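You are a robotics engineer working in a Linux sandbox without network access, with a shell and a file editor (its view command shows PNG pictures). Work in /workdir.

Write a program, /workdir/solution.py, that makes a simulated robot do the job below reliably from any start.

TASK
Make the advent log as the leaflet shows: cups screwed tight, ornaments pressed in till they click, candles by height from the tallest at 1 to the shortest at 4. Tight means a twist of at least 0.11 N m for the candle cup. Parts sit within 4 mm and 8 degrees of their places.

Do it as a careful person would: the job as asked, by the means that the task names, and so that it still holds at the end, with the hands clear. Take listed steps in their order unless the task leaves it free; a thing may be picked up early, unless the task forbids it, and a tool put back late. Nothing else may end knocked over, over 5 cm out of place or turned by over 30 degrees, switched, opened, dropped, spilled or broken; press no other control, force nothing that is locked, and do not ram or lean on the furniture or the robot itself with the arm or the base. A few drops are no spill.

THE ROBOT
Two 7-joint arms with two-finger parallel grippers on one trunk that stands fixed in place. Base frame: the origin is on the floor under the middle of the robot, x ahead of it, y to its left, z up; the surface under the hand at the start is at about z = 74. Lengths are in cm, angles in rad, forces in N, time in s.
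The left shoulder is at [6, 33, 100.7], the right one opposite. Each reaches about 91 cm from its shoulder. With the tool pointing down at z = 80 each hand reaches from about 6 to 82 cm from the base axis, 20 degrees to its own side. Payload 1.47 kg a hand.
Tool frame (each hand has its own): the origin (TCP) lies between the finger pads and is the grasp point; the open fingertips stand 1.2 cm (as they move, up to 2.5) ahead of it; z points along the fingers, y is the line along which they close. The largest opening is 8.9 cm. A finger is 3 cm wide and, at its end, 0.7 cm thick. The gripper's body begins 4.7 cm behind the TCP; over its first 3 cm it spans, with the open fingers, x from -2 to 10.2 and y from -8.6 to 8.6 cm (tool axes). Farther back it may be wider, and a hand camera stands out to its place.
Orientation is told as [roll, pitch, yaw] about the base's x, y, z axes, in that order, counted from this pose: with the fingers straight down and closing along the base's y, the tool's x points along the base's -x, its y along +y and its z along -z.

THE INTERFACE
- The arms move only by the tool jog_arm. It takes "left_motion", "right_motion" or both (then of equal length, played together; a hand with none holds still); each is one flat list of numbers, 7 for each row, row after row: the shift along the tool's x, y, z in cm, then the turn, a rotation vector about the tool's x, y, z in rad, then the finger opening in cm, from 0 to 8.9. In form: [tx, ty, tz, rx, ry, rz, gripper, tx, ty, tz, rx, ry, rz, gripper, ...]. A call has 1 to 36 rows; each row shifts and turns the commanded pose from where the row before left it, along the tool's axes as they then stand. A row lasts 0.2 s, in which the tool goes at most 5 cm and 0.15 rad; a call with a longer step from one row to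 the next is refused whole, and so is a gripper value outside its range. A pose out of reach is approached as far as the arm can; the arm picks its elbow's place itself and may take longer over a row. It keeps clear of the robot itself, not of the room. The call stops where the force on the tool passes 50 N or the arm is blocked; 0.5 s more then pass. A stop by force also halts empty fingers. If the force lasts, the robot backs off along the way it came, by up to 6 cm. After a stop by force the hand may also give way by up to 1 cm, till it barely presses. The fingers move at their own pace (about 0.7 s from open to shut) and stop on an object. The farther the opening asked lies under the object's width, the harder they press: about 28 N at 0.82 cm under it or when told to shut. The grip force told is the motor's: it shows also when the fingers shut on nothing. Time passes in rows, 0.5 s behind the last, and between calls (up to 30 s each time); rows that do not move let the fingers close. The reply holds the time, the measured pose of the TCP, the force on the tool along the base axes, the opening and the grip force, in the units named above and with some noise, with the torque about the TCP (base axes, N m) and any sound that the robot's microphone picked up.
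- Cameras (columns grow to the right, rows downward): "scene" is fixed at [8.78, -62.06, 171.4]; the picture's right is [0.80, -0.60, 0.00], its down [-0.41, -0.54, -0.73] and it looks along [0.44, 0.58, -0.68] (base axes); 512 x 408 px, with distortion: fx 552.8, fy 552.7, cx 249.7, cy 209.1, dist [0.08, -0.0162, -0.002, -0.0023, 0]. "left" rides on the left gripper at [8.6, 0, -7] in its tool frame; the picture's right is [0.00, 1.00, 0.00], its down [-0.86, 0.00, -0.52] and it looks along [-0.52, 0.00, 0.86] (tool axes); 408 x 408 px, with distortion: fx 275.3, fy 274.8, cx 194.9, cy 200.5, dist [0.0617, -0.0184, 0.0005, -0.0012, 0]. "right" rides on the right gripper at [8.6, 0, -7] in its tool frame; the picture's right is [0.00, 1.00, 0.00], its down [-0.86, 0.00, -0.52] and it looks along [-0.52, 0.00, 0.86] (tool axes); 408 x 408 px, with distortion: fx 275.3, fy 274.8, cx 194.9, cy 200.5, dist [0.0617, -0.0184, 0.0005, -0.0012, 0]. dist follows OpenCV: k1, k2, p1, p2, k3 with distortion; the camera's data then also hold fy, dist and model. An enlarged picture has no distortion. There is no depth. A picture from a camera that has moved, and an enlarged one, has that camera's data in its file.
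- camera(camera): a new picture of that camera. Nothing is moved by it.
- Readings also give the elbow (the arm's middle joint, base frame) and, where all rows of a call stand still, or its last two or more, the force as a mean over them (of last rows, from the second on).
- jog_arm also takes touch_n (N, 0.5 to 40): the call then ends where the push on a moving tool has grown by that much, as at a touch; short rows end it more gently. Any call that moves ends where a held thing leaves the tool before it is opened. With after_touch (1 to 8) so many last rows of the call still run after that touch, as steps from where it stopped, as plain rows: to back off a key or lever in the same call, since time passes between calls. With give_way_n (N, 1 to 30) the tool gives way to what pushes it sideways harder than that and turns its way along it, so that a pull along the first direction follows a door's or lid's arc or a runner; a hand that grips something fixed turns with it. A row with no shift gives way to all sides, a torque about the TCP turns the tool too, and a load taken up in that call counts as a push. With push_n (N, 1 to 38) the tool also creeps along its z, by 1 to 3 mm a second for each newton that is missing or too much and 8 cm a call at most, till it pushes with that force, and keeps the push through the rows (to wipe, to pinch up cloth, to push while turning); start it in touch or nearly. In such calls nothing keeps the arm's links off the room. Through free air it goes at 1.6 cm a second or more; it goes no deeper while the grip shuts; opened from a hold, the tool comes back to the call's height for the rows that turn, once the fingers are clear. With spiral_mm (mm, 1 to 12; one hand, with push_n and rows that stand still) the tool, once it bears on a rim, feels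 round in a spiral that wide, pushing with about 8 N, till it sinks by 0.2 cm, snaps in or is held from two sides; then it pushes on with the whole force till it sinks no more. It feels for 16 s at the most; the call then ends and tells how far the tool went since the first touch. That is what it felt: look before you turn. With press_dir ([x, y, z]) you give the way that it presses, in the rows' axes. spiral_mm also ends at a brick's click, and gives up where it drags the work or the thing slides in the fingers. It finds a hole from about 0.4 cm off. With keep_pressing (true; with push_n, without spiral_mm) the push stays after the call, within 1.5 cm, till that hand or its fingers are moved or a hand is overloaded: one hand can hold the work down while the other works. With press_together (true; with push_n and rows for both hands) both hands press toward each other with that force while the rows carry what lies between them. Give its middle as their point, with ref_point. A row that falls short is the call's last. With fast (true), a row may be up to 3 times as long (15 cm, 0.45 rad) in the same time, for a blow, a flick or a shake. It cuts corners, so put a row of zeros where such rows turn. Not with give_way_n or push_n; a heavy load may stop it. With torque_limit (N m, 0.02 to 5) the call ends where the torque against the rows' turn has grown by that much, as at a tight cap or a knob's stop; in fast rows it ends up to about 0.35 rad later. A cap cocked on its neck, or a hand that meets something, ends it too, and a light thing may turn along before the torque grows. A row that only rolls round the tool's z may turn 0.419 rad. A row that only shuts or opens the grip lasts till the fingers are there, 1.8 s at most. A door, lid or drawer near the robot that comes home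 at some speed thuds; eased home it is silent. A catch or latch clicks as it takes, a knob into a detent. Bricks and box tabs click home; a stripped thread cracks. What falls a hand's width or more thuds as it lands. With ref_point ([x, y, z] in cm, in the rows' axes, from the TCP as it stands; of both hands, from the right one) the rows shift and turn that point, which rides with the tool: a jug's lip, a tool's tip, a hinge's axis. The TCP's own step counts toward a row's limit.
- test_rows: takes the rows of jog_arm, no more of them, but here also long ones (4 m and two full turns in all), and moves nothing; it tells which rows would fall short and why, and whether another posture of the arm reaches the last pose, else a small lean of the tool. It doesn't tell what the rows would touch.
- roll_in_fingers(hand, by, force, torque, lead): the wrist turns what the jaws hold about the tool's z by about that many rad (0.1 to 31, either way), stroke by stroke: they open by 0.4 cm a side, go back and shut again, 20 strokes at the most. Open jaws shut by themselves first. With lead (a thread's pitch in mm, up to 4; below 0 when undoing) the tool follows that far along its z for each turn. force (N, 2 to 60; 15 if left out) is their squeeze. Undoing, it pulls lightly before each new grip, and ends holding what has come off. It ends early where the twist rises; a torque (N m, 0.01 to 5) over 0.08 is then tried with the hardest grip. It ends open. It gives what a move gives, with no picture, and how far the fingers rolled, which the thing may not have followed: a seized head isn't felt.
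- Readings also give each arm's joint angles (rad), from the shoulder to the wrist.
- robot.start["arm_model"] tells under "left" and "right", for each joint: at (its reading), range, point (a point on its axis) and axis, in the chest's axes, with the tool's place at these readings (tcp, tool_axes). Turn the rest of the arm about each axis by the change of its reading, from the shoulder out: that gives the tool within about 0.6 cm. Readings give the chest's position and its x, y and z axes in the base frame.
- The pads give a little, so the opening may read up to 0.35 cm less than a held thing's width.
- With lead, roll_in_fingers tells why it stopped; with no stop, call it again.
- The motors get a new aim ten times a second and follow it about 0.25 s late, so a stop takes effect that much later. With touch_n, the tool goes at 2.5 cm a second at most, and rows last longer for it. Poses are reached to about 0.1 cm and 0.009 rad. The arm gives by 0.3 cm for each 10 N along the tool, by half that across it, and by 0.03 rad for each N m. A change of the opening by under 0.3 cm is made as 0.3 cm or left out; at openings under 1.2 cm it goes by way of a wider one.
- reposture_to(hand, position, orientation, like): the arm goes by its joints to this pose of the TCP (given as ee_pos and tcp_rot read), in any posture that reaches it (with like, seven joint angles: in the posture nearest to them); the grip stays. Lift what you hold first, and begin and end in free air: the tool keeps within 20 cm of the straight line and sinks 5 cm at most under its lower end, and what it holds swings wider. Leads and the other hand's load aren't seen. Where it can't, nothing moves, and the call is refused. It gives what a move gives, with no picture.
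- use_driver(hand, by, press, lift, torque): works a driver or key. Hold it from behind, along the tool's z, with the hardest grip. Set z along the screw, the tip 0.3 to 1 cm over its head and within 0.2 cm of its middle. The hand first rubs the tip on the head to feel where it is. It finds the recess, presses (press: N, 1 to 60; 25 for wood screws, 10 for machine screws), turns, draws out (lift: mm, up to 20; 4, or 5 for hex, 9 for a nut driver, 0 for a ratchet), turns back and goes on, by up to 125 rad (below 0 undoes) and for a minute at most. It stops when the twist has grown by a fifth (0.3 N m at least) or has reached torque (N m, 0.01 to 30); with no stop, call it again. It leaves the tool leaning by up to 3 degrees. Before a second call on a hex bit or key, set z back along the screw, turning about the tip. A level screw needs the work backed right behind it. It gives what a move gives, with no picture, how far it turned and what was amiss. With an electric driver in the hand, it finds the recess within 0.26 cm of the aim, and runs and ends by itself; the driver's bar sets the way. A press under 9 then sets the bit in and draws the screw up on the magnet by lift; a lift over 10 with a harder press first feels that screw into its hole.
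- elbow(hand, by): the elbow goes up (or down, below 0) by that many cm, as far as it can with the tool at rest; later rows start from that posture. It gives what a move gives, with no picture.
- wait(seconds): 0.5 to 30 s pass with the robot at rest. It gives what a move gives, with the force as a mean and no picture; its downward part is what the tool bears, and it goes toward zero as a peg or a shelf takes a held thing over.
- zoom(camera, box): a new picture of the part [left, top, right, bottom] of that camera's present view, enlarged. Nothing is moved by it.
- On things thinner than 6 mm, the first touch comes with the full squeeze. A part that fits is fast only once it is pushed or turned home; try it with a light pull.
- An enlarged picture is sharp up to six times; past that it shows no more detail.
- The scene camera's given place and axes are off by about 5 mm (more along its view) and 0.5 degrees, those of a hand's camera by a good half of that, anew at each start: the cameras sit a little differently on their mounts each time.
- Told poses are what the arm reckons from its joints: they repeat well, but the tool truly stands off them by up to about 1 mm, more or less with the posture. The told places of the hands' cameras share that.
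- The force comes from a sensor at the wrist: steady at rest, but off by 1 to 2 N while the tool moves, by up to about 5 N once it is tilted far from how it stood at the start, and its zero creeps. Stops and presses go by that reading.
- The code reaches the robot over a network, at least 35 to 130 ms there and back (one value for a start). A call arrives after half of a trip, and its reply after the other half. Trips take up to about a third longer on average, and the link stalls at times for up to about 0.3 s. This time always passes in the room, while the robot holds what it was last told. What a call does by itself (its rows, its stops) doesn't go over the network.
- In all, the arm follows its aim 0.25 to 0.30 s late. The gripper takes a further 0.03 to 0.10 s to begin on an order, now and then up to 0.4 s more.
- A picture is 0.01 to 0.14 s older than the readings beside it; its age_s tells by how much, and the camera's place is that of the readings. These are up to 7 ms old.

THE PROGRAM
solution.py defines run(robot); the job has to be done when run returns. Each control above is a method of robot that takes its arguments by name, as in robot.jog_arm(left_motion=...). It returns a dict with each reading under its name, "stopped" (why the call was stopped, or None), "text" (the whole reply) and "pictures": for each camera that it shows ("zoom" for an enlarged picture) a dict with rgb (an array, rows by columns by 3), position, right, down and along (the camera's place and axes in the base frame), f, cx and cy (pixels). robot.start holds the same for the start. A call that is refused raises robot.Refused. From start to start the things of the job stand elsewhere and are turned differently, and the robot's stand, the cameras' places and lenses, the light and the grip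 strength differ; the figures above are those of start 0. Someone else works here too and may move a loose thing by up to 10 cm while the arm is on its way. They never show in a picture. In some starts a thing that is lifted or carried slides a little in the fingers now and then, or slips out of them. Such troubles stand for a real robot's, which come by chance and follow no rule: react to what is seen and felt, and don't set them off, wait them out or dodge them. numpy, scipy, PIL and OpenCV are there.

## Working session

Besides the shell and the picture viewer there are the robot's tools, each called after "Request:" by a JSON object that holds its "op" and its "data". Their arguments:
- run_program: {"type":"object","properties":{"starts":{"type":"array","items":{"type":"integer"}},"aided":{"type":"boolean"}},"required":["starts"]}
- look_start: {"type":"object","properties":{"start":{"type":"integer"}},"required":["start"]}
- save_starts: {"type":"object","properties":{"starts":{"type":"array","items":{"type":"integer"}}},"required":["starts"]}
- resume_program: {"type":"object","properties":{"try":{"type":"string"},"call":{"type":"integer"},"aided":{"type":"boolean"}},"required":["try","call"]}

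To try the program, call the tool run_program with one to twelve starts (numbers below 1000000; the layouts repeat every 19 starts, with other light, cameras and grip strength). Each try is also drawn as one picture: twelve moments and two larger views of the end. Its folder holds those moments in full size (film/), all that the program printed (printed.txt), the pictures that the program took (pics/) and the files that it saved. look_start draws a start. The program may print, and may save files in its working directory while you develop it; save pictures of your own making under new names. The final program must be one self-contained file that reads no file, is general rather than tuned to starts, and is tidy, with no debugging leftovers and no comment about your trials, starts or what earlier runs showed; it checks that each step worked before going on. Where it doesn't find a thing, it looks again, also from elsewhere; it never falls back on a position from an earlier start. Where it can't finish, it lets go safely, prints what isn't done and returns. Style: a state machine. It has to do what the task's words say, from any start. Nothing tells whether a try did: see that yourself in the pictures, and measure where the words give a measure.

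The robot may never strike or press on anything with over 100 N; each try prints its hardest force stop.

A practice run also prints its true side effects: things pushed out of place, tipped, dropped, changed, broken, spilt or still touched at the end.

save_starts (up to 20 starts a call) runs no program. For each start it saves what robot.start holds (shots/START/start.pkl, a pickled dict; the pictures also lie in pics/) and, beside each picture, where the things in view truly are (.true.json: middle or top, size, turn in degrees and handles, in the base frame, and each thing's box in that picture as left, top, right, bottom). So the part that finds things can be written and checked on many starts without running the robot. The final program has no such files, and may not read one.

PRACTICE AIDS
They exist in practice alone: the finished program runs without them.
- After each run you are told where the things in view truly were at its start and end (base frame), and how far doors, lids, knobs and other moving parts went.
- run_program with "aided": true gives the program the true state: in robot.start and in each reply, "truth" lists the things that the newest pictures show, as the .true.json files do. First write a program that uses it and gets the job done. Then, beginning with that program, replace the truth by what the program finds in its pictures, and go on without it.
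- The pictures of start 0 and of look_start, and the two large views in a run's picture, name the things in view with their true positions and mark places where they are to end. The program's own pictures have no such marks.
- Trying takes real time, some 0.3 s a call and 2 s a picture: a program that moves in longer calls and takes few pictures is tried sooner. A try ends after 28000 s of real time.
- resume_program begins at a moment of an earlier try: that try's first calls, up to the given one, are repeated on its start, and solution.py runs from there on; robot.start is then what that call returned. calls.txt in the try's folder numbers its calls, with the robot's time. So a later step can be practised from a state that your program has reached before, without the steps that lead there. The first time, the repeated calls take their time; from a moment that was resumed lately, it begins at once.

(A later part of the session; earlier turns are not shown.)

```bash
cd /workdir && cat src/i_job.py src/b_parts.py
```

```text
# ---------------------------------------------------------------- the job

TIGHT, TWIST_STEP, MOST_STOPS = 0.14, 0.02, 5
HARDEST_PUSH = 38.0
ASIDE = 0.42
MOST_TROUBLES, MOST_ROUNDS = 16, 90


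class Job:
    """The state machine. Each state is a method that does one step, checks it and gives the next state."""

    def __init__(self, robot):
        self.failures = (Trouble, robot.Refused, ValueError, cv2.error)
        self.bench = Bench(robot)
        self.scene = self.bench.scene
        self.troubles = self.rounds = self.surveys = 0
        self.misses = 0         # how often the part in hand has failed to go in
        self.arm = None         # the arm at work
        self.slot = None        # the slot being fastened
        self.stuck = []         # planners of the parts that cannot be taken where they lie
        self.amiss = []         # slots that did not look right at the last inspection
        self.transfer = None    # the move under way
        self.tool = None        # where the tool goes next
        self.way_out = None     # while the fingers are among things: where they are free again
        self.taken_at = None    # where the tool took the part that it holds
        self.held = None        # that part's pose in the tool's frame

    def run(self):
        state = self.survey
        while state:
            try:
                state = state()
            except self.failures as trouble:
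                print(f'{state.__name__}: {trouble}')
                self.troubles += 1
                state = self.recover if self.troubles < MOST_TROUBLES else self.give_up

    # ---- finding out what to do

    def survey(self):
        bench, scene = self.bench, self.scene
        aims = np.array(SURVEY_AIMS) + SURVEY_SHIFTS[self.surveys % len(SURVEY_SHIFTS)]
        self.surveys += 1
        wholes, views = bench.look_round(*aims[0])
        close = bench.locate_log(views)
        scene.boards, scene.leaflet = find_furniture(wholes, scene.log)
        require(scene.leaflet, 'the leaflet is not to be seen')
        placed = [slot for slot in scene.slots if slot.part]
        scene.parts = [slot.part for slot in placed]
        for slot in placed:
            if not (slot.fast or bench.in_place(slot, close)):
                scene.parts.remove(slot.part)
                slot.part = None
        scene.parts += find_parts(views + close, scene, scene.missing, scene.parts)
        for aim in aims[1:]:
            if scene.missing:
                views += bench.look_round(*aim)[1]
                scene.parts += find_parts(views + close, scene, scene.missing, scene.parts)
        for part in scene.loose_parts:
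            scene.take_in(part)
        return self.choose

    def choose(self):
        scene = self.scene
        slots = [slot for slot in scene.slots if not slot.done]
        if not slots:
            return self.inspect
        self.rounds += 1
        if self.rounds > MOST_ROUNDS:
            return self.give_up
        slots = [slot for slot in slots if slot.kind.family == slots[0].kind.family]
        for self.slot in slots:
            if self.slot.part:
                return self.screw if self.slot.kind is CUP else self.press
        parts = [part for part in scene.loose_parts if any(part.kind is slot.kind for slot in slots)]
        require(parts, f'no {slots[0].kind.name} is to be seen')
        for part in parts:
            if part.tilt > 0.1 and not part.views:
                self.bench.examine(part)
        parts.sort(key=lambda part: (part.tilt < 0.1, part.kind.length))
        planners = [Planner(scene, self.bench.rooms(part), part) for part in parts]
        for level, planner in itertools.product(range(4), planners):
            self.transfer = planner.best(level)
            if self.transfer:
                return self.approach
        self.stuck = planners
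        return self.nudge

    # ---- moving a part

    def approach(self):
        part, pick, take = self.transfer.part, self.transfer.pick, self.transfer.take
        self.go(pick.arm, pick.before(take), pick.opening[take])
        pose = self.look_again(part, f'the {part.kind.name} is not where it was')
        shift = (pose(UP * part.kind.body) - part.middle) * [1, 1, 0]
        self.tool, part.pose = pick.tool(take).shifted(shift), pose
        if np.linalg.norm(shift) < 0.5:
            return self.grasp
        self.scene.take_in(part)
        return self.choose

    def grasp(self):
        arm, part, holds = self.arm, self.transfer.part, self.transfer.pick.holds
        self.reach_in(self.tool)
        arm.grip(0)
        require(abs(arm.width - holds.width[self.transfer.take[0]]) < 0.45, f'the {part.kind.name} was not caught well')
        self.taken_at, self.held, self.misses = arm.pose, arm.pose.inverse() @ part.frame, 0
        self.scene.parts.remove(part)
        self.way_out = None
        came_free = arm.shift(UP * lift_of(part.kind), step=0.5, touch_n=12)
        require(arm.holding, f'the {part.kind.name} has slipped out')
        require(came_free, f'the {part.kind.name} did not come free')
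        return self.carry

    def carry(self):
        transfer = self.transfer
        self.bench.travel(self.arm, transfer.place.above(transfer.put), part_balls(transfer.part.kind, self.held))
        require(self.arm.holding, f'the {transfer.part.kind.name} has slipped out')
        self.tool = transfer.place.tool(transfer.put)
        return self.align if transfer.goal.pose.axis[2] > 0.99 else self.lower

    def align(self):
        """Measures how the part sits in the fingers, and aims it at its goal."""
        arm, goal, kind = self.arm, self.transfer.goal, self.transfer.part.kind
        on_log = self.scene.log.inverse() @ goal.pose
        pose = self.bench.measure_held(arm, Part(kind, arm.pose @ self.held))
        self.held, goal.pose = arm.pose.inverse() @ pose, self.scene.log @ on_log if goal.depth else goal.pose
        twist = np.cross(pose.axis, UP)
        if kind is STAR and goal.slot:
            twist += UP * askew_by(pose, goal.pose)
        self.tool = arm.pose.turned(twist, pose.p).shifted(goal.pose.p - pose.p)
        require(line_posture(arm, self.bench.room(arm), arm.q, self.tool, hand_balls(arm.width)) is not None,
                f'the {kind.name} sits too badly in the fingers')
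        return self.lower

    def lower(self):
        """Sets the part down. Where it meets the rim of its hole, stud or cup, it is tried a little to each side.

        If the hand is pushed aside instead, the part has tipped in the fingers and has to be measured anew."""
        arm, goal, kind, clicks = self.arm, self.transfer.goal, self.transfer.part.kind, self.arm.clicks
        sides = (0.2 + 0.12 * self.misses) * turn(np.outer(SPINS[2 * self.misses % 4::4], UP))[:, :, 0]
        for side in [np.zeros(3), *sides]:
            tool = self.tool.shifted(side)
            arm.move(tool.shifted(UP * (goal.depth + 0.5)), step=1.0)
            short = self.ease_in(tool) if goal.depth else self.set_down(tool)
            require(arm.holding, f'the {kind.name} has slipped out')
            aside = np.linalg.norm((arm.pose.p - tool.p)[:2])
            if short < {PEG_ENTRY: 0.14, 0: 1.5}.get(goal.depth, 0.25) and aside < ASIDE:
                if goal.slot:
                    goal.slot.fast = arm.clicks > clicks
                return self.release
            arm.shift(UP * (tool.p[2] + goal.depth + 0.5 - arm.aim.p[2]), step=0.5)
            if aside > 0.6 * ASIDE:
                break
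        self.misses += 1
        require(self.misses < 3, f'the {kind.name} does not go down')
        arm.shift(UP * (lift_of(kind) - goal.depth - 0.5), step=1.0)
        return self.align if goal.depth else self.lower

    def release(self):
        arm, transfer, part = self.arm, self.transfer, self.transfer.part
        part.pose, part.views = self.scene.resting(part.kind, arm.pose @ self.held, transfer.goal.depth), []
        if transfer.goal.slot and transfer.goal.slot.fast:
            part.pose = part.pose.shifted(UP * (part.kind.loose - PEG_LENGTH))
            transfer.goal.slot.part = part
        self.scene.parts.append(part)
        self.way_out = way_back(arm, self.bench.room(arm), transfer.place.opening[transfer.put])
        self.let_go(transfer.place.opening[transfer.put])
        if part.tilt < 0.1:
            part.pose = self.look_again(part, f'the {part.kind.name} did not stay where it was put')
            self.scene.take_in(part)
        self.transfer = None
        return self.choose

    def nudge(self):
        """Pushes a part that cannot be taken to where there is more room."""
        nudge = next(filter(None, map(best_nudge, self.stuck)), None)
        require(nudge, f'no way to take the {self.stuck[0].kind.name}')
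        self.bench.shunned.append(nudge.tool)
        self.go(nudge.arm, nudge.q, 0)
        self.reach_in(nudge.tool)
        self.arm.shift(nudge.stroke, step=0.3, touch_n=5)
        self.arm.shift(-0.5 * unit(nudge.stroke))
        self.way_out = self.arm.aim.shifted(UP * ABOVE)
        self.let_go(0)
        self.troubles += 1
        return self.survey

    # ---- fastening

    def screw(self):
        """Turns the cup down its stud in long strokes, and tightens it with short ones, each harder than the last.

        It is tight once it bears the twist at rest or, since the pads creep, has stopped all the harder strokes."""
        cup, opening = self.slot.part, 4.0
        point = self.scene.seat(self.slot).p + UP * (CUP_RIM - 1.3)
        options = [(strain[run].mean() - len(run) / 6, arm, poses[run[0]], q[run[0]], 0.1 * (len(run) - 1))
                   for arm, room in self.bench.rooms(cup).items()
                   for poses, q, strain in from_above(arm, room, point, opening, (0, 5, 10, 15, 20))
                   if len(run := longest_run(np.isfinite(strain))) > 8]
        require(options, f'no room to turn {self.slot.name}')
        _, arm, first, q, stroke = min(options, key=lambda option: option[0])
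        first = first.shifted(self.come_over(arm, q, opening))
        self.reach_in(first)
        turned, seated, stops = 0.0, False, 0
        while not self.slot.fast:
            require(turned < 1.6 * 2 * np.pi * THREAD_LENGTH / THREAD_LEAD, f'{self.slot.name} does not get tight')
            arm.move(first)
            slack = arm.torque[2]
            arm.grip(0)
            require(abs(arm.width - 2.9) < 0.3, f'{self.slot.name} was not caught well')
            seated = seated or not arm.twist(stroke, lead=THREAD_LEAD, torque_limit=0.06)
            if seated and clockwise(first, arm.pose) < stroke - 0.6:
                missing = TIGHT + TWIST_STEP * (stops + 1) - np.clip(slack - arm.torque[2], 0, 0.1)
                seated = not arm.twist(0.6, step=0.04, torque_limit=float(missing))
                stops = stops + 1 if seated else 0
                arm.rest(3)
                self.slot.fast = slack - arm.torque[2] > TIGHT or stops == MOST_STOPS
            turned += max(clockwise(first, arm.pose), 0.5)
            arm.grip(opening)
            if not self.slot.fast:
                arm.twist(-clockwise(first, arm.aim))
        cup.pose = self.scene.seat(self.slot)
        self.way_out = arm.aim.shifted(-ABOVE * arm.aim.axis)
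        self.let_go(opening)
        return self.choose

    def press(self):
        """Pushes on the ornament with shut fingers till it clicks, holding them plumb against the arm's give.

        The ridge of the star's top point has to lie across both fingers, or it wedges in between them."""
        part, ridged = self.slot.part, self.slot.kind is STAR
        top = self.scene.seat(self.slot).p + UP * part.kind.length
        options = [(strain[k] + 0.3 * np.abs(q[k] - arm.q).max() + (arm is not self.arm)
                    + 10 * ridged * (poses[k].R[:, 0] @ part.pose.R[:, 1]) ** 2, arm, poses[k], q[k])
                   for arm, room in self.bench.rooms(part).items()
                   for poses, q, strain in from_above(arm, room, top, 0, (0, 4, 8, 13, 17), about_own_axis=ridged)
                   for k in np.flatnonzero(np.isfinite(strain))]
        require(options, f'no room to press the {self.slot.name}')
        _, arm, pose, q = min(options, key=lambda option: option[0])
        self.come_over(arm, q, 0)
        self.way_out = pose.shifted(-ABOVE * pose.axis)
        arm.move(pose.shifted(UP * (PEG_LENGTH - part.kind.loose + 0.7)))
        slack, clicks, drift = arm.force, arm.clicks, np.zeros(3)
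        arm.move(pose.shifted(-0.2 * UP), step=0.15, touch_n=3)
        for _ in range(18):
            off, push = pose.p - arm.pose.p, (arm.force - slack)[2]
            if arm.clicks > clicks or push > HARDEST_PUSH or np.linalg.norm(off[:2]) > 0.6 or off[2] > 0.3:
                break
            drift += 0.4 * off * [1, 1, 0]
            if not arm.shift(drift + 0.6 * off * [1, 1, 0] - 0.25 * UP):
                break
        self.slot.full_pushes += push > 0.8 * HARDEST_PUSH and abs(off[2]) < 0.2
        self.slot.fast = arm.clicks > clicks or self.slot.full_pushes > 1
        arm.move(pose.shifted(UP * (PEG_LENGTH - part.kind.loose + 0.2)), step=0.5)
        self.let_go(0)
        require(self.slot.fast, f'the {self.slot.name} did not click')
        part.pose = part.pose.shifted(UP * (top[2] - part.kind.length - part.pose.p[2]))
        return self.choose

    # ---- the end, and what to do when a step fails

    def inspect(self):
        """A last look at the log from four sides."""
        bench, scene = self.bench, self.scene
        views = bench.look_at_log(scene.log.p + UP * 5)
        log, sightings = fit_log(views, scene.log, 0.6)
        require(sightings >= 3, 'the log is not where it was')
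        scene.move_log(log)
        self.amiss = [slot for slot in scene.slots if not bench.in_place(slot, views, leeway=1.75)]
        require(all(slot.fast for slot in self.amiss), 'a candle is not in its place')
        for arm in bench.arms:
            bench.park(arm)
        return self.finish

    def recover(self):
        """Puts back what is held and draws the hand away, for a new look at everything."""
        arm = self.arm
        if self.held and arm.holding:
            pick, take = self.transfer.pick, self.transfer.take
            arm.shift(UP * lift_of(pick.kind), touch_n=12)
            try:
                self.bench.travel(arm, pick.above(take), part_balls(pick.kind, self.held))
                arm.move(self.taken_at.shifted(UP * 1.8), step=0.5, touch_n=4)
                self.ease_in(self.taken_at)
            except Trouble as trouble:
                print(f'recover: {trouble}')
                arm.shift(UP * (TABLE + 2 - arm.aim.p[2]), step=0.4, touch_n=4)
            self.way_out = way_back(arm, self.bench.room(arm), arm.width + 0.8)
        if self.way_out:
            self.let_go(arm.width + 0.8 if arm.holding else arm.opening)
        if self.transfer:
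            self.bench.shunned += [self.transfer.pick.tool(self.transfer.take),
                                   self.transfer.place.tool(self.transfer.put)]
        self.held = self.transfer = None
        return self.survey

    def give_up(self):
        try:
            self.recover()
            for arm in self.bench.arms:
                self.bench.park(arm)
        except self.failures as trouble:
            print(f'give_up: {trouble}')
        return self.finish

    def finish(self):
        left = [slot.name for slot in self.scene.slots if not slot.done or slot in self.amiss]
        print('Not done: ' + ', '.join(left) if left else 'The advent log is made.')
        return None

    # ---- what several states do alike

    def go(self, arm, q, opening):
        self.arm = arm
        self.bench.free(arm)
        arm.grip(opening)
        self.bench.travel(arm, q)

    def come_over(self, arm, q, opening):
        """Goes to the part that is to be fastened; gives how far off its seat it is seen."""
        otherwise = f'the {self.slot.name} is not in its place'
        self.go(arm, q, opening)
        pose = self.look_again(self.slot.part, otherwise)
        require(self.scene.fits(self.slot, pose, leeway=1.25), otherwise)
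        return (pose.p - self.scene.seat(self.slot).p) * [1, 1, 0]

    def look_again(self, part, otherwise):
        pose = self.bench.confirm(part, [self.bench.close_up(self.arm, part.middle, part.kind.length + 5)])
        require(pose, otherwise)
        return pose

    def reach_in(self, tool):
        arm, self.way_out = self.arm, self.arm.aim
        untouched = arm.move(tool, step=0.5, touch_n=6)
        require(np.linalg.norm(arm.pose.p - tool.p) < 0.35, 'the fingers did not get to their place')
        if not untouched:
            arm.shift(-0.15 * tool.axis)

    def set_down(self, tool):
        """Lowers what is held till it touches; gives how far above that pose this was."""
        self.arm.move(tool.shifted(-0.4 * UP), step=0.15, touch_n=3)
        return self.arm.pose.p[2] - tool.p[2]

    def ease_in(self, tool):
        """Lowers what is held to that pose, giving way sideways, and pushes the harder the farther it has sunk.

        Gives how far above the pose it has come to a stop."""
        arm, clicks = self.arm, self.arm.clicks
        arm.rest(3)
        slack = arm.force
        arm.move(tool, step=0.15, touch_n=2.5)
        touched = arm.pose.p[2]
        for _ in range(25):
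            load, sunk = arm.force - slack, touched - arm.pose.p[2]
            if arm.pose.p[2] - tool.p[2] < 0.06 or load[2] > min(7.5 + 10 * sunk, 12) or arm.clicks > clicks:
                break
            if np.linalg.norm((arm.pose.p - tool.p)[:2]) > ASIDE or not arm.shift(0.04 * load * [1, 1, 0] - 0.12 * UP):
                break
        short = 0.0 if arm.clicks > clicks else arm.pose.p[2] - tool.p[2]
        if (arm.force - slack)[2] > 2:
            arm.move(arm.pose)
        return short

    def let_go(self, opening):
        way_out, self.way_out, self.held = self.way_out, None, None
        self.arm.grip(opening)
        require(self.arm.move(way_out, step=1.0), 'the hand did not get clear')


def clockwise(first, pose):
    """How far the tool has turned from its first pose, seen from above."""
    return (yaw_of(first) - yaw_of(pose) + 0.3) % (2 * np.pi) - 0.3


def run(robot):
    Job(robot).run()


# ---------------------------------------------------------------- the parts

@dataclass(eq=False)
class Kind:
    """A part's shape. Its z runs from its foot to its head."""
    name: str
    colour: str
    pieces: list        # (colour, corners of a convex piece)
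    solids: list        # what the hand has to keep clear of
    body: float         # height of the middle of what shows its colour
    lying: float        # tilt at which it rests on its side
    loose: float = 1.0  # how deep its peg goes into the log before it has to be pressed

    @property
    def family(self):
        return self.name.split()[-1]

    @property
    def corners(self):
        return np.vstack([corners for _, corners in self.pieces])

    @property
    def length(self):
        return self.corners[:, 2].max()


def star_points(middle, outer, inner, thickness):
    for k in range(5):
        a = (k + np.array([0, -0.5, 0, 0.5])) * 2 * np.pi / 5
        r = np.array([0, inner, outer, inner])
        yield 'brass', np.vstack([np.c_[r * np.sin(a), np.full(4, y), middle + r * np.cos(a)]
                                  for y in (-thickness / 2, thickness / 2)])


def candle(name, height):
    return Kind(name + ' candle', 'red', [('red', lathe((0, 0.98), (height - 0.7, 0.98), (height, 0.28)))],
                [rod(0, height - 0.2, 1.0)], height / 2, math.pi / 2)


PEG = ('peg', lathe((0, 0.2), (0.12, 0.28), (PEG_LENGTH, 0.28)))
CUP = Kind('cup', 'brass',
           [('brass', lathe((0, 1.33), (0.8, 1.33))), ('brass', lathe((0.8, 1.19), (2.4, 1.2))),
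            ('brass', lathe((2.4, 1.2), (2.74, 1.46), (2.8, 1.46)))],
           [rod(0, 2.4, 1.35), rod(2.4, 2.8, 1.5)], 1.4, math.radians(86))
CONE = Kind('cone', 'brown',
            [PEG, ('brown', lathe((1.15, 0.75), (1.6, 1.3), (2.3, 1.41), (3.2, 1.32), (4.4, 0.96), (5.47, 0.28)))],
            [rod(0, 1.1, 0.3), rod(1.1, 4.0, 1.45), rod(4.0, 5.5, 1.0)], 3.0, math.radians(105))
TOADSTOOL = Kind('toadstool', 'red',
                 [PEG, ('pale', lathe((1.1, 0.77), (1.6, 0.8), (3.05, 0.58))),
                  ('red', lathe((3.05, 1.63), (3.4, 1.6), (3.95, 1.37), (4.45, 0.88), (4.7, 0.25)))],
                 [rod(0, 1.1, 0.3), rod(1.1, 3.0, 0.8), rod(3.0, 4.0, 1.65), rod(4.0, 4.7, 1.2)], 3.7,
                 math.radians(99), 0.55)
STAR = Kind('star', 'brass',
            [PEG, ('brass', lathe((1.1, 0.77), (2.25, 0.77), (2.6, 0.28))), ('brass', lathe((2.6, 0.27), (7.5, 0.27))),
             *star_points(8.33, 2.56, 1.17, 0.78)],
            [rod(0, 7.5, 0.3), rod(1.1, 2.4, 0.8), Solid(Pose(8.33 * UP, turn([np.pi / 2, 0, 0])), (2.5, 0.4))],
            8.33, math.radians(93))
CANDLES = [candle('tallest', 12.5), candle('tall', 10.0), candle('short', 7.5), candle('shortest', 5.0)]
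KIT = [CUP] * 4 + [CONE] * 2 + [TOADSTOOL] * 2 + [STAR] + CANDLES


@dataclass(eq=False)
class Part:
    kind: Kind
    pose: Pose
    views: list = field(default_factory=list)

    @property
    def middle(self):
        return self.pose(UP * self.kind.body)

    @property
    def tilt(self):
        return angle_between(self.pose.axis, UP)

    @property
    def solids(self):
        return [solid.moved(self.pose) for solid in self.kind.solids]

    @property
    def frame(self):
        """Its pose; for a round part, spun so that y is level."""
        if self.kind is STAR:
            return self.pose
        return Pose(self.pose.p, leaning(self.tilt, math.atan2(self.pose.axis[1], self.pose.axis[0])))
```

```bash
cd /workdir && cat src/h_bench.py t72.py dlib.py
```

```text
# ---------------------------------------------------------------- the two arms at the table

class Trouble(Exception):
    """A step did not go as planned."""


def require(condition, otherwise):
    if not condition:
        raise Trouble(otherwise)


# Whatever stands on the table keeps within these.
UNSEEN = [Solid(flat(70, 0, TABLE), (26, 56, 13.5)), *stand_solids(flat(74, 0, TABLE), 45)]
SURVEY_AIMS = ((63, 25), (46, 20), (66, 8))
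SURVEY_SHIFTS = ((0, 0), (-4, -4), (2, -7), (-7, 2))
SURVEY_LOOKS = ((42, 30, 62), (40, 115, 70), (36, 190, 72))
LOG_LOOKS = ((30, 55, 50), (30, 125, 62))


class Bench:
    """The arms and what they know of the table: looking and moving about."""

    def __init__(self, robot):
        self.refused, self.scene = robot.Refused, Scene()
        self.arms, self.shunned = [Arm(robot, hand) for hand in HANDS], []
        _, y, _, radius = self.arms[0].balls.T
        self.scene.wall = max(self.scene.wall, (y + radius).max() + ARM_MARGIN)

    def other(self, arm):
        return self.arms[arm is self.arms[0]]

    def room(self, arm, without=None, wary=False):
        unseen = UNSEEN if wary or not self.scene.leaflet else []
        return Room(self.scene.solids(without) + unseen, self.other(arm).balls)

    def rooms(self, without=None):
        """The room that each arm has while the other is parked."""
        return {arm: Room(self.scene.solids(without), self.other(arm).balls_at(self.other(arm).home), self.shunned)
                for arm in self.arms}

    def try_travel(self, arm, q, load=None, wary=False):
        """Goes to a posture, by another way if the robot refuses a leg; False if there is no way."""
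        barred, arrived = [], np.abs(q - arm.q).max() < 0.01
        while not arrived and len(barred) < 8:
            way = find_way(arm, self.room(arm, wary=wary), arm.q, q, padded_hand(arm.width, load), barred)
            if way is None:
                break
            for stop in way:
                try:
                    require(arm.take_posture(stop), arm.stopped or f'the {arm.hand} arm fell short')
                except self.refused:
                    barred.append([arm.q, stop])
                    break
            else:
                arrived = True
        return arrived

    def travel(self, arm, q, load=None):
        require(self.try_travel(arm, q, load), f'no free way for the {arm.hand} arm')

    def look_from(self, arm, choices, wary=False):
        """Goes to the first of the postures that it can get to, and takes the fingers out of the camera's view."""
        require(any(self.try_travel(arm, q, wary=wary) for q in choices), f'no place for the {arm.hand} camera')
        if arm.opening < OPEN:
            arm.grip(OPEN)

    def park(self, arm):
        self.travel(arm, arm.home)

    def free(self, arm):
        """Gets the other arm out of this one's way."""
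        self.park(self.other(arm))

    def view(self, arm, box):
        return View(arm.picture(box), arm.camera, np.vstack([arm.balls for arm in self.arms]))

    def close_up(self, arm, point, size):
        box = arm.box_round(point, size)
        require(box, f'the {arm.hand} camera does not point at the work')
        return self.view(arm, box)

    def face(self, arm, part, views, held=False):
        """Brings the arm to where its camera sees what the views so far do not tell of the part."""
        points = [*part.pose(np.outer((0, 0.5, 1.2), UP))] * held + [part.middle]
        self.look_from(arm, viewpoints(arm, self.room(arm), self.room(arm, part), points,
                                       [view.pose.p for view in views], held))

    def read(self, view, part, held=False):
        """Makes a view ready for measuring one part."""
        read_colours(view, self.scene, part.middle, held)
        for other in self.scene.parts:
            if other is not part and view.shows(other.middle, other.kind.length):
                explain_away(other, view, None if may_hide(other, part, view.pose.p) else part)
        return view

    def look_round(self, x, y):
        """Whole pictures and enlarged quarters of the table round (x, y), from three places on each side."""
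        wholes, quarters = [], []
        for arm in self.arms:
            self.free(arm)
            half = arm.lens['rgb'].shape[0] // 2
            for look in SURVEY_LOOKS:
                self.look_from(arm, [arm.posture_for((x, y * arm.side, TABLE), look)], wary=True)
                wholes.append(self.view(arm, (0, 0, 2 * half, 2 * half)))
                quarters += [self.view(arm, (*corner, *(corner + half))) for corner in grid((0, half), (0, half))]
            if arm.camera.white is None:
                arm.camera.balance([view.rgb for view in wholes if view.camera is arm.camera])
        return wholes, quarters

    def look_at_log(self, point):
        """Close views of the log from two places on each side."""
        views = []
        for arm in self.arms[::-1]:
            self.free(arm)
            for look in LOG_LOOKS:
                self.look_from(arm, [arm.posture_for(point, look)], wary=True)
                views.append(self.close_up(arm, point, 2.4 * LOG_RADIUS + 1.5 * (point[2] - LOG_TOP)))
        return views

    def locate_log(self, views):
        """Finds the log and looks at it closely; the first time, its marks also tell how the cameras sit."""
        known, guesses = self.scene.log, find_log(views)
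        require(guesses, 'the log is not to be seen')
        close = self.look_at_log(guesses[0].p + UP * 5 * bool(known))
        guesses = [known] * bool(known) + find_log(close) + guesses
        log = max(guesses, key=lambda log: sum(len(sight_marks(view, log, 1.2)) for view in close))
        log, sightings = fit_log(views + close, log, play=0.0 if known else 0.3)
        require(sightings >= (6 if known else 20), 'the marks on the log are not clear')
        self.scene.move_log(log)
        return close

    def measure_held(self, arm, part):
        """Measures a part in the fingers and the log under it, with the cameras of both hands; gives its pose."""
        watcher, wide, close = self.other(arm), [], []
        over_log = self.scene.floor_under(part.pose.p) == LOG_TOP
        for eye in (arm, *[watcher] * 4):
            if eye is watcher:
                self.face(watcher, part, close, held=True)
            close.append(self.close_up(eye, part.pose(UP * part.kind.length / 2), part.kind.length + 5))
            wide.append(self.close_up(eye, part.pose.p - 2 * UP, 3 * LOG_RADIUS))
            close[-1].camera = wide[-1].camera = replace(eye.camera)
            mask_finger(self.read(close[-1], part, held=True), arm.pose, arm.width)
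            if len(close) > 2:
                log, sightings = fit_log(wide, self.scene.log, 0.5, 0.08) if over_log else (self.scene.log, np.inf)
                seen, pose = fit_held(part.kind, part.pose, close, arm.pose)
                if sightings > 2 and convincing(seen, 3.0) and np.linalg.norm(pose.p - part.pose.p) < 0.2:
                    break
        require(sightings >= 2, 'the log is not where it was')
        require(convincing(seen, 3.0, share=0.4), f'the {part.kind.name} is not to be made out in the fingers')
        self.scene.move_log(log)
        self.park(watcher)
        return pose

    def confirm(self, part, views):
        """The pose in which the views show the part, near the one it should have; None if they do not show it."""
        for view in views:
            self.read(view, part)
        upright = part.tilt < 0.1
        pose = fit_part(part.kind, part.pose, views + part.views, self.scene, UPRIGHT if upright else FREE)
        return pose if convincing(support(views, part.kind, pose, self.scene), share=0.3) else None

    def in_place(self, slot, views, leeway=1.0):
        pose = self.confirm(slot.part, views)
        return pose and self.scene.fits(slot, pose, leeway)

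    def examine(self, part):
        """Looks closely at a part from two sides, and from more if its pose is not yet clear."""
        arm, views = self.arms[int(part.middle[1] < 0)], []
        self.free(arm)
        for _ in range(4):
            self.face(arm, part, views)
            views.append(self.read(self.close_up(arm, part.middle, part.kind.length + 7), part))
            if len(views) > 1:
                seen, pose = best_pose(part.kind, [part.pose], views, self.scene)
                if convincing(seen, 4.0, share=0.72):
                    break
        require(convincing(seen, 4.0, share=0.4), f'the {part.kind.name} is not where it was')
        part.pose, part.views = pose, views
from hl import *
from t66 import all_views
from pz import zooms
def ratio(V,pose,sc):
    up=fit_part(CUP,pose,V,sc,UPRIGHT); dn=fit_part(CUP,up.turned(up.R[:,0]*np.pi,up(UP*CUP.body)),V,sc,UPRIGHT)
    def miss(p):
        r=np.vstack([edge_misses(v,visible_pieces(CUP,p,sc),.3,sc.platforms) for v in V]); return np.average(np.minimum(abs(r[:,6]),.15),weights=r[:,7]+1e-9)
    return support(V,CUP,dn,sc)[0]/support(V,CUP,up,sc)[0],miss(up),miss(dn)
def view_of(f,cam):
    pic=json.load(open(f[:-4]+'.json')); pic['rgb']=cv2.imread(f)[...,::-1].copy()
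    eye=Pose(np.array(pic['position']),np.array([pic['right'],pic['down'],pic['along']]).T); T=eye@CAMERA_ON_TOOL.inverse()
    return View(pic,cam,placed_balls(hand_balls(4.2),T.p,T.R)),T
def scene360():
    Z=zooms('runs/031_start360'); V=all_views([Z[k] for k in Z if 344<k<394]); Q=[v for i,v in enumerate(V[:30]) if i%5]; close=V[30:]
    log=max(find_log(close),key=lambda log:sum(len(sight_marks(v,log,1.2)) for v in close)); sc=Scene(); log,n=fit_log(Q+close,log,play=.3); sc.move_log(log)
    sc.boards,sc.leaflet=find_furniture(V[:30:5],sc.log); sc.parts=find_parts(Q+close,sc,KIT)
    return Z,V,sc
if __name__=='__main__':
  if sys.argv[1]=='360':
    Z,V,sc=scene360(); cups=[p for p in sc.parts if p.kind is CUP]; print([(p.middle.round(1),round(np.degrees(p.tilt))) for p in cups])
    b=bench_at(360%19,sc); cup=min(cups,key=lambda p:p.middle[2])
    for k,h in ((397,1),(418,1),(422,0),(509,0),(603,0)):
        v,T=view_of(Z[k],V[15*h].camera)
        for z in ((0,) if k==397 else (0,THREAD_LENGTH)):
            if k>400: cup.pose=sc.seat(sc.slots[0]).shifted(UP*z)
            b.read(v,cup); print(k,z,np.round(ratio([v],cup.pose,sc),3))
  else:
    R=[]
    for run in map(int,sys.argv[1:]):
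        for d in sorted(glob.glob('runs/%03d_start*'%run)):
            st=int(d.split('start')[1]); b=None
            for f in sorted(glob.glob(d+'/d*_confirm_cup.jpg')):
                r=dload(run,st,int(os.path.basename(f)[1:4]))
                if not r: continue
                k,poses,V,sc,T=r
                if poses[1] is None or len(V)>1 or poses[0].axis[2]<.99: continue
                b=b or bench_at(st%19,sc); b.scene=sc; part=min(sc.parts,key=lambda p:np.linalg.norm(p.pose.p-poses[0].p)); b.read(V[0],part)
                R.append((sc.floor_under(poses[0].p)==LOG_TOP,*ratio(V,poses[0],sc),np.degrees(np.arcsin(unit(V[0].pose.p-part.middle)[2]))))
                if R[-1][1]>.99: print(f,np.round(R[-1],3))
    R=np.array(R)
    for on in (0,1):
        a=R[R[:,0]==on]; print('on log',on,len(a),'ratio',np.percentile(a[:,1],[0,5,50,95,100]),'miss up/dn',np.percentile(a[:,2]/a[:,3],[0,5,50,95,100]),'elev',np.percentile(a[:,4],[0,5,50,95,100]).round())
from dev import *
import json,os
K={k.name:k for k in KIT}
def unpack(t):
    l,b,fl,P=t
    return Scene(Pose(*l),l[0][1]+58,[Pose(*x) for x in b],Pose(*fl),[Part(K[n],Pose(p,R)) for n,p,R in P])
def load_scene(f): return unpack(pickle.load(open(f,'rb')))
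def dload(run,start,n):
    D_='runs/%03d_start%d/'%(run,start); d=pickle.load(open(D_+'d%03d.pkl'%n,'rb')); V=[]
    for v in d['views']:
        if len(v)>5: pic=dict(v[5]); pic['rgb']=cv2.imdecode(pic['rgb'],1)
        else:
            Z=[int(l.split()[0]) for l in open(D_+'calls.txt') if 'zoom' in l]; F=sorted(glob.glob(D_+'pics/*_zoom.png'),key=lambda f:int(os.path.basename(f).split('_')[0]))
            f=F[Z.index(v[0])][:-4] if v[0] in Z and Z.index(v[0])<len(F) else ''
            if not os.path.exists(f+'.png'): return None
            pic=json.load(open(f+'.json')); pic['rgb']=cv2.imread(f+'.png')[...,::-1]
        V.append(View(pic,Camera(v[1],Pose(v[2],v[3])),v[4].astype(float)))
    sc=unpack(d['scene']); k=K[d['kind']]; poses=[q and Pose(*q) for q in d['poses']]
    return k,poses,V,sc,d['truth']
def bench_at(start,sc):
    b=Bench(FakeRobot(start)); b.scene=sc
    for a in b.arms: a.q=a.home; a.pose=a.aim=a.tool_at(a.q)
    return b
```

```bash
cd /workdir && cat src/e_find.py
```

```text
# ---------------------------------------------------------------- finding the parts

COLOURS = ('brass', 'red', 'brown', 'pale', 'peg')
VOXEL = 0.5


def read_colours(view, scene, point=None, held=False):
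    """Stores for each colour where the view shows it (228), shows none of it (28) or cannot tell (128).

    In a view of the part at one point the other parts are known, so their colours count as ground.
    Seen from nearly straight above, level brass glares white, so white tells nothing.
    In bright light the log's top looks like a glint on brass, so in front of the log only golden pixels count."""
    def closed(image, cm):
        size = int(cm * scale / 2) * 2 + 3
        return cv2.morphologyEx(image, cv2.MORPH_CLOSE, cv2.getStructuringElement(cv2.MORPH_ELLIPSE, (size, size)))

    pose, known = view.pose, point is not None
    if point is None:
        point = pose.p + pose.axis * (pose.p[2] - TABLE) / max(-pose.axis[2], 0.5)
    scale = view.scale(point)
    maps, clear = view.colours(max(0.8, 0.035 * scale)), 1 - view.robot_mask(view.f / scale - 4 if held else np.inf)
    if known and unit(pose.p - point)[2] > 0.85:
        clear = clear * ramp(view.rgb[..., :2].min(2).astype(np.float32), 240, 225)
    dark_sides, log_face, view.log_mask = view.blank(), view.blank(), view.blank()
    for board in scene.board_solids:
        view.paint(dark_sides, board.pose(grid(*[(-h, h) for h in board.half + 0.1])))
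        view.paint(dark_sides, board.pose(grid(*[(-h, h) for h in board.half[:2] - 0.25], [board.half[2]])), 0)
    view.paint(view.log_mask, log_corners(scene.log))
    view.paint(log_face, scene.log(lathe((0, LOG_RADIUS - 0.9))))
    dark_sides = (dark_sides | view.log_mask) > log_face
    brass = np.where(view.log_mask, maps['golden'], maps['brass'])
    red, brown = closed(maps['red'], 0.5), closed(maps['brown'] * ~dark_sides, 0.5)
    ground, brown = np.clip(1 - brass - red - brown, 0, 1) * clear, brown * clear
    bright = ground * np.clip(1 - maps['black'] - np.where(dark_sides, closed(maps['brown'], 0.5), maps['brown']), 0, 1)
    light = cv2.GaussianBlur(view.rgb[..., 0].astype(np.float32), (0, 0), 1.0)
    peg = maps['tan'] * np.maximum(ramp(light / (closed(light, 0.9) + 1), 0.85, 0.7), closed(1 - maps['tan'], 0.9))
    stem = 2 * maps['stem'] - 1 if known else 2 * maps['pale'] + maps['wood'] - 1
    if held:
        ground = np.clip(1 - brass - red, 0, 1) * clear
    layers = (brass - ground - known * red, red - ground - known * brass,
              brown - bright * (1 - maps['pale']) - known * np.maximum(brass, red),
              (ground if held else bright) * stem, (ground if held else bright) * (2 * peg - 1))
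    view.evidence = {colour: (100 * np.clip(layer, -1, 1) + 128.5).astype(np.uint8)
                     for colour, layer in zip(COLOURS, layers)}
    return view


def visible_pieces(kind, pose, scene):
    """The part's pieces in the room, less what is sunk in a hole; scene is None for a part in the air."""
    sunk = scene.floor_under(pose.p, 0.3) - pose.p[2] if scene and pose.axis[2] > 0.95 else 0.0
    sunk = sunk if sunk < 1.6 else 0.0
    return [(colour, pose(np.maximum(corners, [-9, -9, sunk]))) for colour, corners in kind.pieces
            if corners[:, 2].max() > sunk + 0.3]


def outline(view, pieces):
    """For each piece: its colour, and points of the part's outline with their outward normals in the picture."""
    hulls, spacing, eye = [], max(0.25 * view.scale(pieces[0][1][0]), 3), view.pose
    for colour, corners in pieces:
        uv = view.project(corners, eye)
        order = cv2.convexHull(uv.astype(np.float32), returnPoints=False)[:, 0]
        order = np.append(order, order[0])
        edges = np.diff(uv[order], axis=0)
        hulls.append((colour, corners[order], uv[order], unit(edges[:, ::-1] * [1, -1]), np.hypot(*edges.T) + 1e-9))
    for k, (colour, corners, uv, normals, lengths) in enumerate(hulls):
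        ends = np.cumsum(lengths)
        along = np.arange(spacing / 2, ends[-1], spacing)
        edge = np.searchsorted(ends, along)
        back = ((ends[edge] - along) / lengths[edge])[:, None]
        pixels = uv[edge] * back + uv[edge + 1] * (1 - back)
        free = np.ones(len(edge), bool)
        for _, _, other, walls, _ in hulls[:k] + hulls[k + 1:]:
            free &= (pixels @ walls.T - np.sum(other[:-1] * walls, 1)).max(1, initial=-1) > 0.1
        if free.any():
            yield colour, (corners[edge] * back + corners[edge + 1] * (1 - back))[free], normals[edge[free]]


def hidden_by(platforms, points, eye):
    """Which points lie behind the top of a board or of the log."""
    hidden = np.zeros(len(points), bool)
    for solid in platforms:
        below = solid.pose.p[2] + solid.half[-1] - points[:, 2]
        if below.max() > 0.01:
            crossing = points + (eye - points) * (below / (eye[2] - points[:, 2]))[:, None]
            hidden |= (below > 0.01) & (solid.distance(crossing) < 0.15)
    return hidden


def edge_misses(view, pieces, reach, platforms):
    """Outline points, the direction in space in which each is measured, its miss in cm and its weight."""
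    eye, scale = view.pose, view.scale(pieces[0][1][0])
    step = max(reach * scale / 8, 0.6)
    steps = np.arange(-11, 12) * step
    edges = list(outline(view, pieces))
    if not edges:
        return np.zeros((0, 8))
    profiles = np.vstack([view.sample(view.evidence[colour], view.project(points, eye)[:, None]
                                      + steps[:, None] * normals[:, None], 128) for colour, points, normals in edges])
    points, normals = (np.vstack([edge[k] for edge in edges]) for k in (1, 2))
    sums = np.cumsum(profiles - 128.0, 1) / 300
    inside, outside = sums[:, 3:-3] - sums[:, :-6], sums[:, 6:] - sums[:, 3:-3]
    contrast, each = inside - outside, np.arange(len(points))
    best = np.argmax(contrast[:, 1:-1] - 0.03 * abs(np.arange(-7, 8)), 1) + 1
    a, b, c = (contrast[each, best + k] for k in (-1, 0, 1))
    miss = (best - 7.5 + np.clip((c - a) / (2 * np.maximum(2 * b - a - c, 0.05)), -1, 1)) * step
    weight = np.clip(np.minimum(inside[each, best], -outside[each, best]), 0, 1) * ~hidden_by(platforms, points, eye.p)
    ways = np.c_[normals, -np.sum(normals * (view.project(points, eye) - view.centre), 1) / view.f] @ eye.R.T
    return np.c_[points, ways, miss * ((points - eye.p) @ eye.axis) / view.f, weight / (0.03 + 1 / scale) ** 2]


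FREE, UPRIGHT = np.array([20, 20, 20, 40, 40, 40.0]), np.array([20, 20, 1e9, 1e9, 1e9, 40])
REACHES = (0.7, 0.7, 0.5, 0.4, 0.3, 0.2, 0.2)


def fit_part(kind, pose, views, scene, stiffness=FREE, reaches=REACHES, trust=0.0):
    """Moves the pose till the part's outline lies on the colour edges of all views; trust holds it back."""
    platforms, first = scene.platforms if scene else [], pose
    for reach in reaches:
        pieces = visible_pieces(kind, pose, scene)
        rows = np.vstack([edge_misses(view, pieces, reach, platforms) for view in views])
        middle, corners = pose(UP * kind.body), np.vstack([corners for _, corners in pieces])
        lowest = corners[corners[:, 2].argmin()]
        if scene and abs(gap := scene.floor_under(middle) + 0.03 - lowest[2]) < 0.7:
            rows = np.vstack([rows, [*lowest, *UP, gap, 4000]])
        miss = rows[:, 6]
        J = np.c_[rows[:, 3:6], np.cross(rows[:, :3] - middle, rows[:, 3:6])]
        x, pull = np.zeros(6), trust * np.r_[first(UP * kind.body) - middle, rotvec_of(first.R @ pose.R.T)]
        for softness in (1.0, 0.4, 0.25):
            weight = rows[:, 7] / (1 + ((miss - J @ x) / (softness * reach)) ** 2)
            x = np.linalg.solve(J.T @ (J * weight[:, None]) + np.diag(stiffness + trust), J.T @ (weight * miss) + pull)
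        pose = pose.turned(x[3:], middle).shifted(x[:3])
    return pose


def support(views, kind, pose, scene):
    """Over all views, in cm2: the part's area that shows its colours less what shows none; the area that tells."""
    middle, pieces = pose(UP * kind.body), visible_pieces(kind, pose, scene)
    total = np.zeros(2)
    for view in views:
        labels, eye = view.blank(), view.pose
        for colour, corners in pieces if (eye.p - middle) @ pose.axis > 0 else pieces[::-1]:
            view.paint(labels, corners, COLOURS.index(colour) + 1)
        x, y, w, h = cv2.boundingRect(labels)
        window = np.s_[y:y + h, x:x + w]
        for colour, share in ((kind.colour, 1.0), ('pale', 0.4 if scene else 0.8), ('peg', 0.0 if scene else 0.8)):
            seen = (view.evidence[colour][window] - 128.0) * (labels[window] == COLOURS.index(colour) + 1) / 100
            if middle[2] < LOG_TOP:
                seen = np.maximum(seen, view.log_mask[window] - 1.0)
            total += np.array([seen.sum(), np.abs(seen).sum()]) * share / view.scale(middle) ** 2
    return total


def convincing(seen, area=1.5, share=0.55):
    agrees, tells = seen
    return agrees > max(share * tells, area)


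def plausibility(kind, pose, scene):
    """1 for a part that rests on something, less for one that floats or is sunk into something."""
    corners = np.vstack([corners for _, corners in visible_pieces(kind, pose, scene)])
    gap = min(corners[:, 2].min() - TABLE, *(solid.distance(corners).min() for solid in scene.platforms))
    return 1 / (1 + max(abs(gap) - 0.35, 0))


def fit_lying(kind, pose, views, scene):
    """Fits a part in any pose; gives its support, weighed by how plausible the pose is, and the pose."""
    pose = fit_part(kind, pose, views, scene)
    return support(views, kind, pose, scene) * [plausibility(kind, pose, scene), 1], pose


def fit_standing(kind, pose, views, scene):
    """The same for each way in which the part could stand upright there, on something or in a hole."""
    middle = pose(UP * kind.body)
    floors = {scene.floor_under(middle, margin) for margin in (-0.5, 1.0)}
    depths = {'cup': [0], 'candle': [0, CUP_FLOOR]}.get(kind.family, [PEG_LENGTH, kind.loose])
    for floor, depth in itertools.product(floors, depths):
        foot = floor + depth if kind in CANDLES and floor == LOG_TOP else floor - depth
        if foot >= TABLE and abs(foot + kind.body - middle[2]) < 1.8:
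            fitted = fit_part(kind, flat(*middle[:2], foot, yaw_of(pose)), views, scene, UPRIGHT)
            yield support(views, kind, fitted, scene) * [1.08 if depth else 1.04, 1], fitted


def fit_held(kind, pose, views, tool):
    """Fits a part in the fingers, where it may have turned between the pads or slid; gives its support and pose."""
    def fitted(guess, reaches, trust):
        fit = fit_part(kind, guess, views, None, reaches=reaches, trust=trust)
        return support(views, kind, fit, None), fit

    def merit(fit):
        return fit[0][0] * (1 - 0.15 * angle_between(fit[1].axis, pose.axis))

    pivot = pose(UP * np.clip(pose.inverse()(tool(UP * 1.5))[2], 0, kind.length - 1))
    guesses = [pose.turned(tool.R @ (roll, swing, 0), pivot) for roll, swing in grid(span(0.4, 0.4), span(0.6, 0.3))]
    guesses += [pose.shifted(-UP * slide) for slide in (0.7, -0.7, 1.4)]
    rough = sorted((fitted(guess, (1.0, 0.7, 0.7, 0.5), 50) for guess in guesses), key=merit)
    moved = max((fitted(fit, REACHES, 50) for _, fit in rough[-3:]), key=merit)
    unmoved = fitted(pose, REACHES, np.repeat([500, 3000], 3))
    return moved if merit(moved) > 1.05 * merit(unmoved) else unmoved


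def resting_turns(kind):
    """Ways in which the part may stand, lie or lean."""
    degrees = {'cup': (40, 86, 135, 180), 'cone': (45, 78, 105, 140), 'toadstool': (35, 70, 99, 127, 157, 180),
               'star': (55, 78, 93), 'candle': (75, 90)}[kind.family]
    spins = np.radians((0, 45, 90, 135)) if kind is STAR else (0,)
    count = 24 if kind.family in ('star', 'candle') else 12
    headings = np.linspace(0, 2 * np.pi, count, endpoint=False)
    turns = [leaning(0, heading) for heading in (headings[:count // 2] if kind is STAR else [0])]
    turns += [leaning(math.radians(tilt), heading, spin) for tilt in degrees for spin in spins
              for heading in (headings if tilt < 180 else [0])]
    return np.array(turns)


def inner_points(kind):
    """Points that fill the part's coloured body, from its middle."""
    points = grid(span(2.5, VOXEL), span(2.5, VOXEL), np.arange(VOXEL / 2, kind.length, VOXEL))
    inside = np.min([solid.distance(points) for solid in kind.solids], 0) < -0.15
    lowest = min(corners[:, 2].min() for colour, corners in kind.pieces if colour == kind.colour)
    return points[inside & (points[:, 2] > lowest)] - UP * kind.body


class Votes:
    """For each small cube over the table, how well the views agree that it has a part's colour."""

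    def __init__(self, views, scene):
        self.origin = np.append(WORK_AREA[0], TABLE + VOXEL / 2)
        heights = self.origin[2] + np.arange(36) * VOXEL
        agree = tell = 0
        for view in views:
            high = np.dstack([view.evidence[colour] for colour in COLOURS[:3]]).astype(np.int16) - 128
            low = np.where(view.log_mask[..., None], np.maximum(high, 0), high)
            seen = np.array([view.on_plane(low if z < LOG_TOP else high, *area_plane(z), VOXEL) for z in heights])
            agree, tell = agree + seen, tell + np.abs(seen)
        self.volume = ((3 * agree - tell) / (2 * tell + np.float32(200))).transpose(3, 2, 1, 0)
        lumps = uniform_filter(np.maximum(self.volume, 0), (0, 3, 3, 3))
        self.seeds = np.argwhere(lumps > 0.25)
        self.strengths = lumps[tuple(self.seeds.T)]
        self.places = self.origin + self.seeds[:, 1:] * VOXEL
        for solid in scene.platforms + scene.leaflet_solids:
            self.clear(solid, 0.0)

    def clear(self, solid, margin):
        gone = solid.distance(self.places) < margin
        self.strengths[gone] = 0
        self.volume[tuple(self.seeds[gone].T)] = 0

    def best(self, colours):
        """The colour and place of the strongest lump of these colours, and its strength."""
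        strengths = self.strengths * np.isin(self.seeds[:, 0], [COLOURS.index(colour) for colour in colours])
        if not strengths.any():
            return None, None, 0
        k = strengths.argmax()
        return COLOURS[self.seeds[k, 0]], self.places[k], strengths[k]

    def climb(self, kind, seed):
        """The poses near the seed in which the part takes in most votes."""
        volume, turns = self.volume[COLOURS.index(kind.colour)], resting_turns(kind)
        filling = inner_points(kind)
        shapes = filling[::len(filling) // 70 | 1] @ turns.transpose(0, 2, 1) / VOXEL
        middles = np.tile((seed - self.origin) / VOXEL, (len(turns), 1))
        for _ in range(14):
            moves = np.concatenate([np.tile(np.vstack([[0, 0, 0], np.eye(3), -np.eye(3)]), (len(turns), 1, 1)),
                                    turns[:, None, :, 2] * [[2], [-2]]], 1)
            index = np.round((middles[:, None] + moves)[:, :, None] + shapes[:, None]).astype(int)
            inside = np.clip(index, 0, np.array(volume.shape) - 1)
            votes = np.where(index[..., 2] < 0, -0.5, volume[inside[..., 0], inside[..., 1], inside[..., 2]]).sum(2)
            if not votes.argmax(1).any():
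                break
            middles += moves[np.arange(len(turns)), votes.argmax(1)]
        return [Pose(self.origin + middles[k] * VOXEL - turns[k][:, 2] * kind.body, turns[k])
                for k in np.argsort(-votes.max(1))[:5 if kind is STAR else 1]]


def best_pose(kind, guesses, views, scene):
    """Fits the part from each guess, then from the other resting turns that look best; (support, pose)."""
    def best():
        return max(fits, key=lambda fit: fit[0][0])

    def merit(pose):
        return -support(views, kind, pose, scene)[0] * plausibility(kind, pose, scene)

    fits = [fit_lying(kind, pose, views, scene) for pose in guesses]
    if kind not in CANDLES:
        middle = best()[1](UP * kind.body)
        others = sorted((Pose(middle - R[:, 2] * kind.body, R) for R in resting_turns(kind)), key=merit)
        others = sorted((fit_part(kind, pose, views, scene, FREE, (1.0, 0.7)) for pose in others[:10]), key=merit)
        fits += [fit_lying(kind, pose, views, scene) for pose in others[:2]]
    pose = best()[1]
    if kind is CUP or (kind.family in ('cone', 'candle') and abs(pose.axis[2]) < 0.8):
        fits.append(fit_lying(kind, pose.turned(pose.R[:, 0] * np.pi, pose(UP * kind.body)), views, scene))
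    fits += fit_standing(kind, pose, views, scene)
    return best()


def silhouette(view, part):
    mask = view.blank()
    for _, corners in part.kind.pieces:
        view.paint(mask, part.pose(corners), grow=1)
    return mask > 0


def explain_away(part, view, in_front=None):
    """Takes a part's own pixels out of a view, so that they count for no other, nor against one that it hides.

    A part that is known to be in front of it keeps its pixels."""
    mask = silhouette(view, part) & ~silhouette(view, in_front) if in_front else silhouette(view, part)
    for colour, image in view.evidence.items():
        image[mask & np.where(image < 128, not in_front, colour in (part.kind.colour, 'brown'))] = 128


def may_hide(other, part, eye):
    points = part.pose(np.outer(np.linspace(0, part.kind.length, 5), UP))
    lines = points + unit(eye - points) * np.arange(0, 25, 0.7)[:, None, None]
    return min(solid.distance(lines).min() for solid in other.solids) < 1.4


def find_parts(views, scene, wanted, known=()):
    """Looks for the wanted kinds of parts, besides the known parts, in views from several places."""
    for view in views:
        read_colours(view, scene)
        for part in known:
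            explain_away(part, view)
    votes, wanted, found = Votes(views, scene), list(wanted), []
    for solid in [solid for part in known for solid in part.solids]:
        votes.clear(solid, 0.5)
    for _ in range(80):
        colour, seed, strength = votes.best({kind.colour for kind in wanted})
        if strength < 0.25:
            break
        near = [view for view in views if view.shows(seed, 1.0)]
        if sum(view.sample(view.evidence[colour], view.project(seed)[None, None], 128) > 160 for view in near) >= 2:
            kinds = [kind for kind in dict.fromkeys(wanted) if kind.colour == colour]
            fits = [(*best_pose(kind, votes.climb(kind, seed), near, scene), kind) for kind in kinds]
            seen, pose, kind = max(fits, key=lambda fit: fit[0][0])
            if convincing(seen, 7.0):
                found.append(Part(kind, pose))
                wanted.remove(kind)
                for view in views:
                    explain_away(found[-1], view)
                for solid in found[-1].solids:
                    votes.clear(solid, 0.7)
        votes.clear(rod(-1, 1, 1).moved(flat(*seed)), 0.0)
    return found
```

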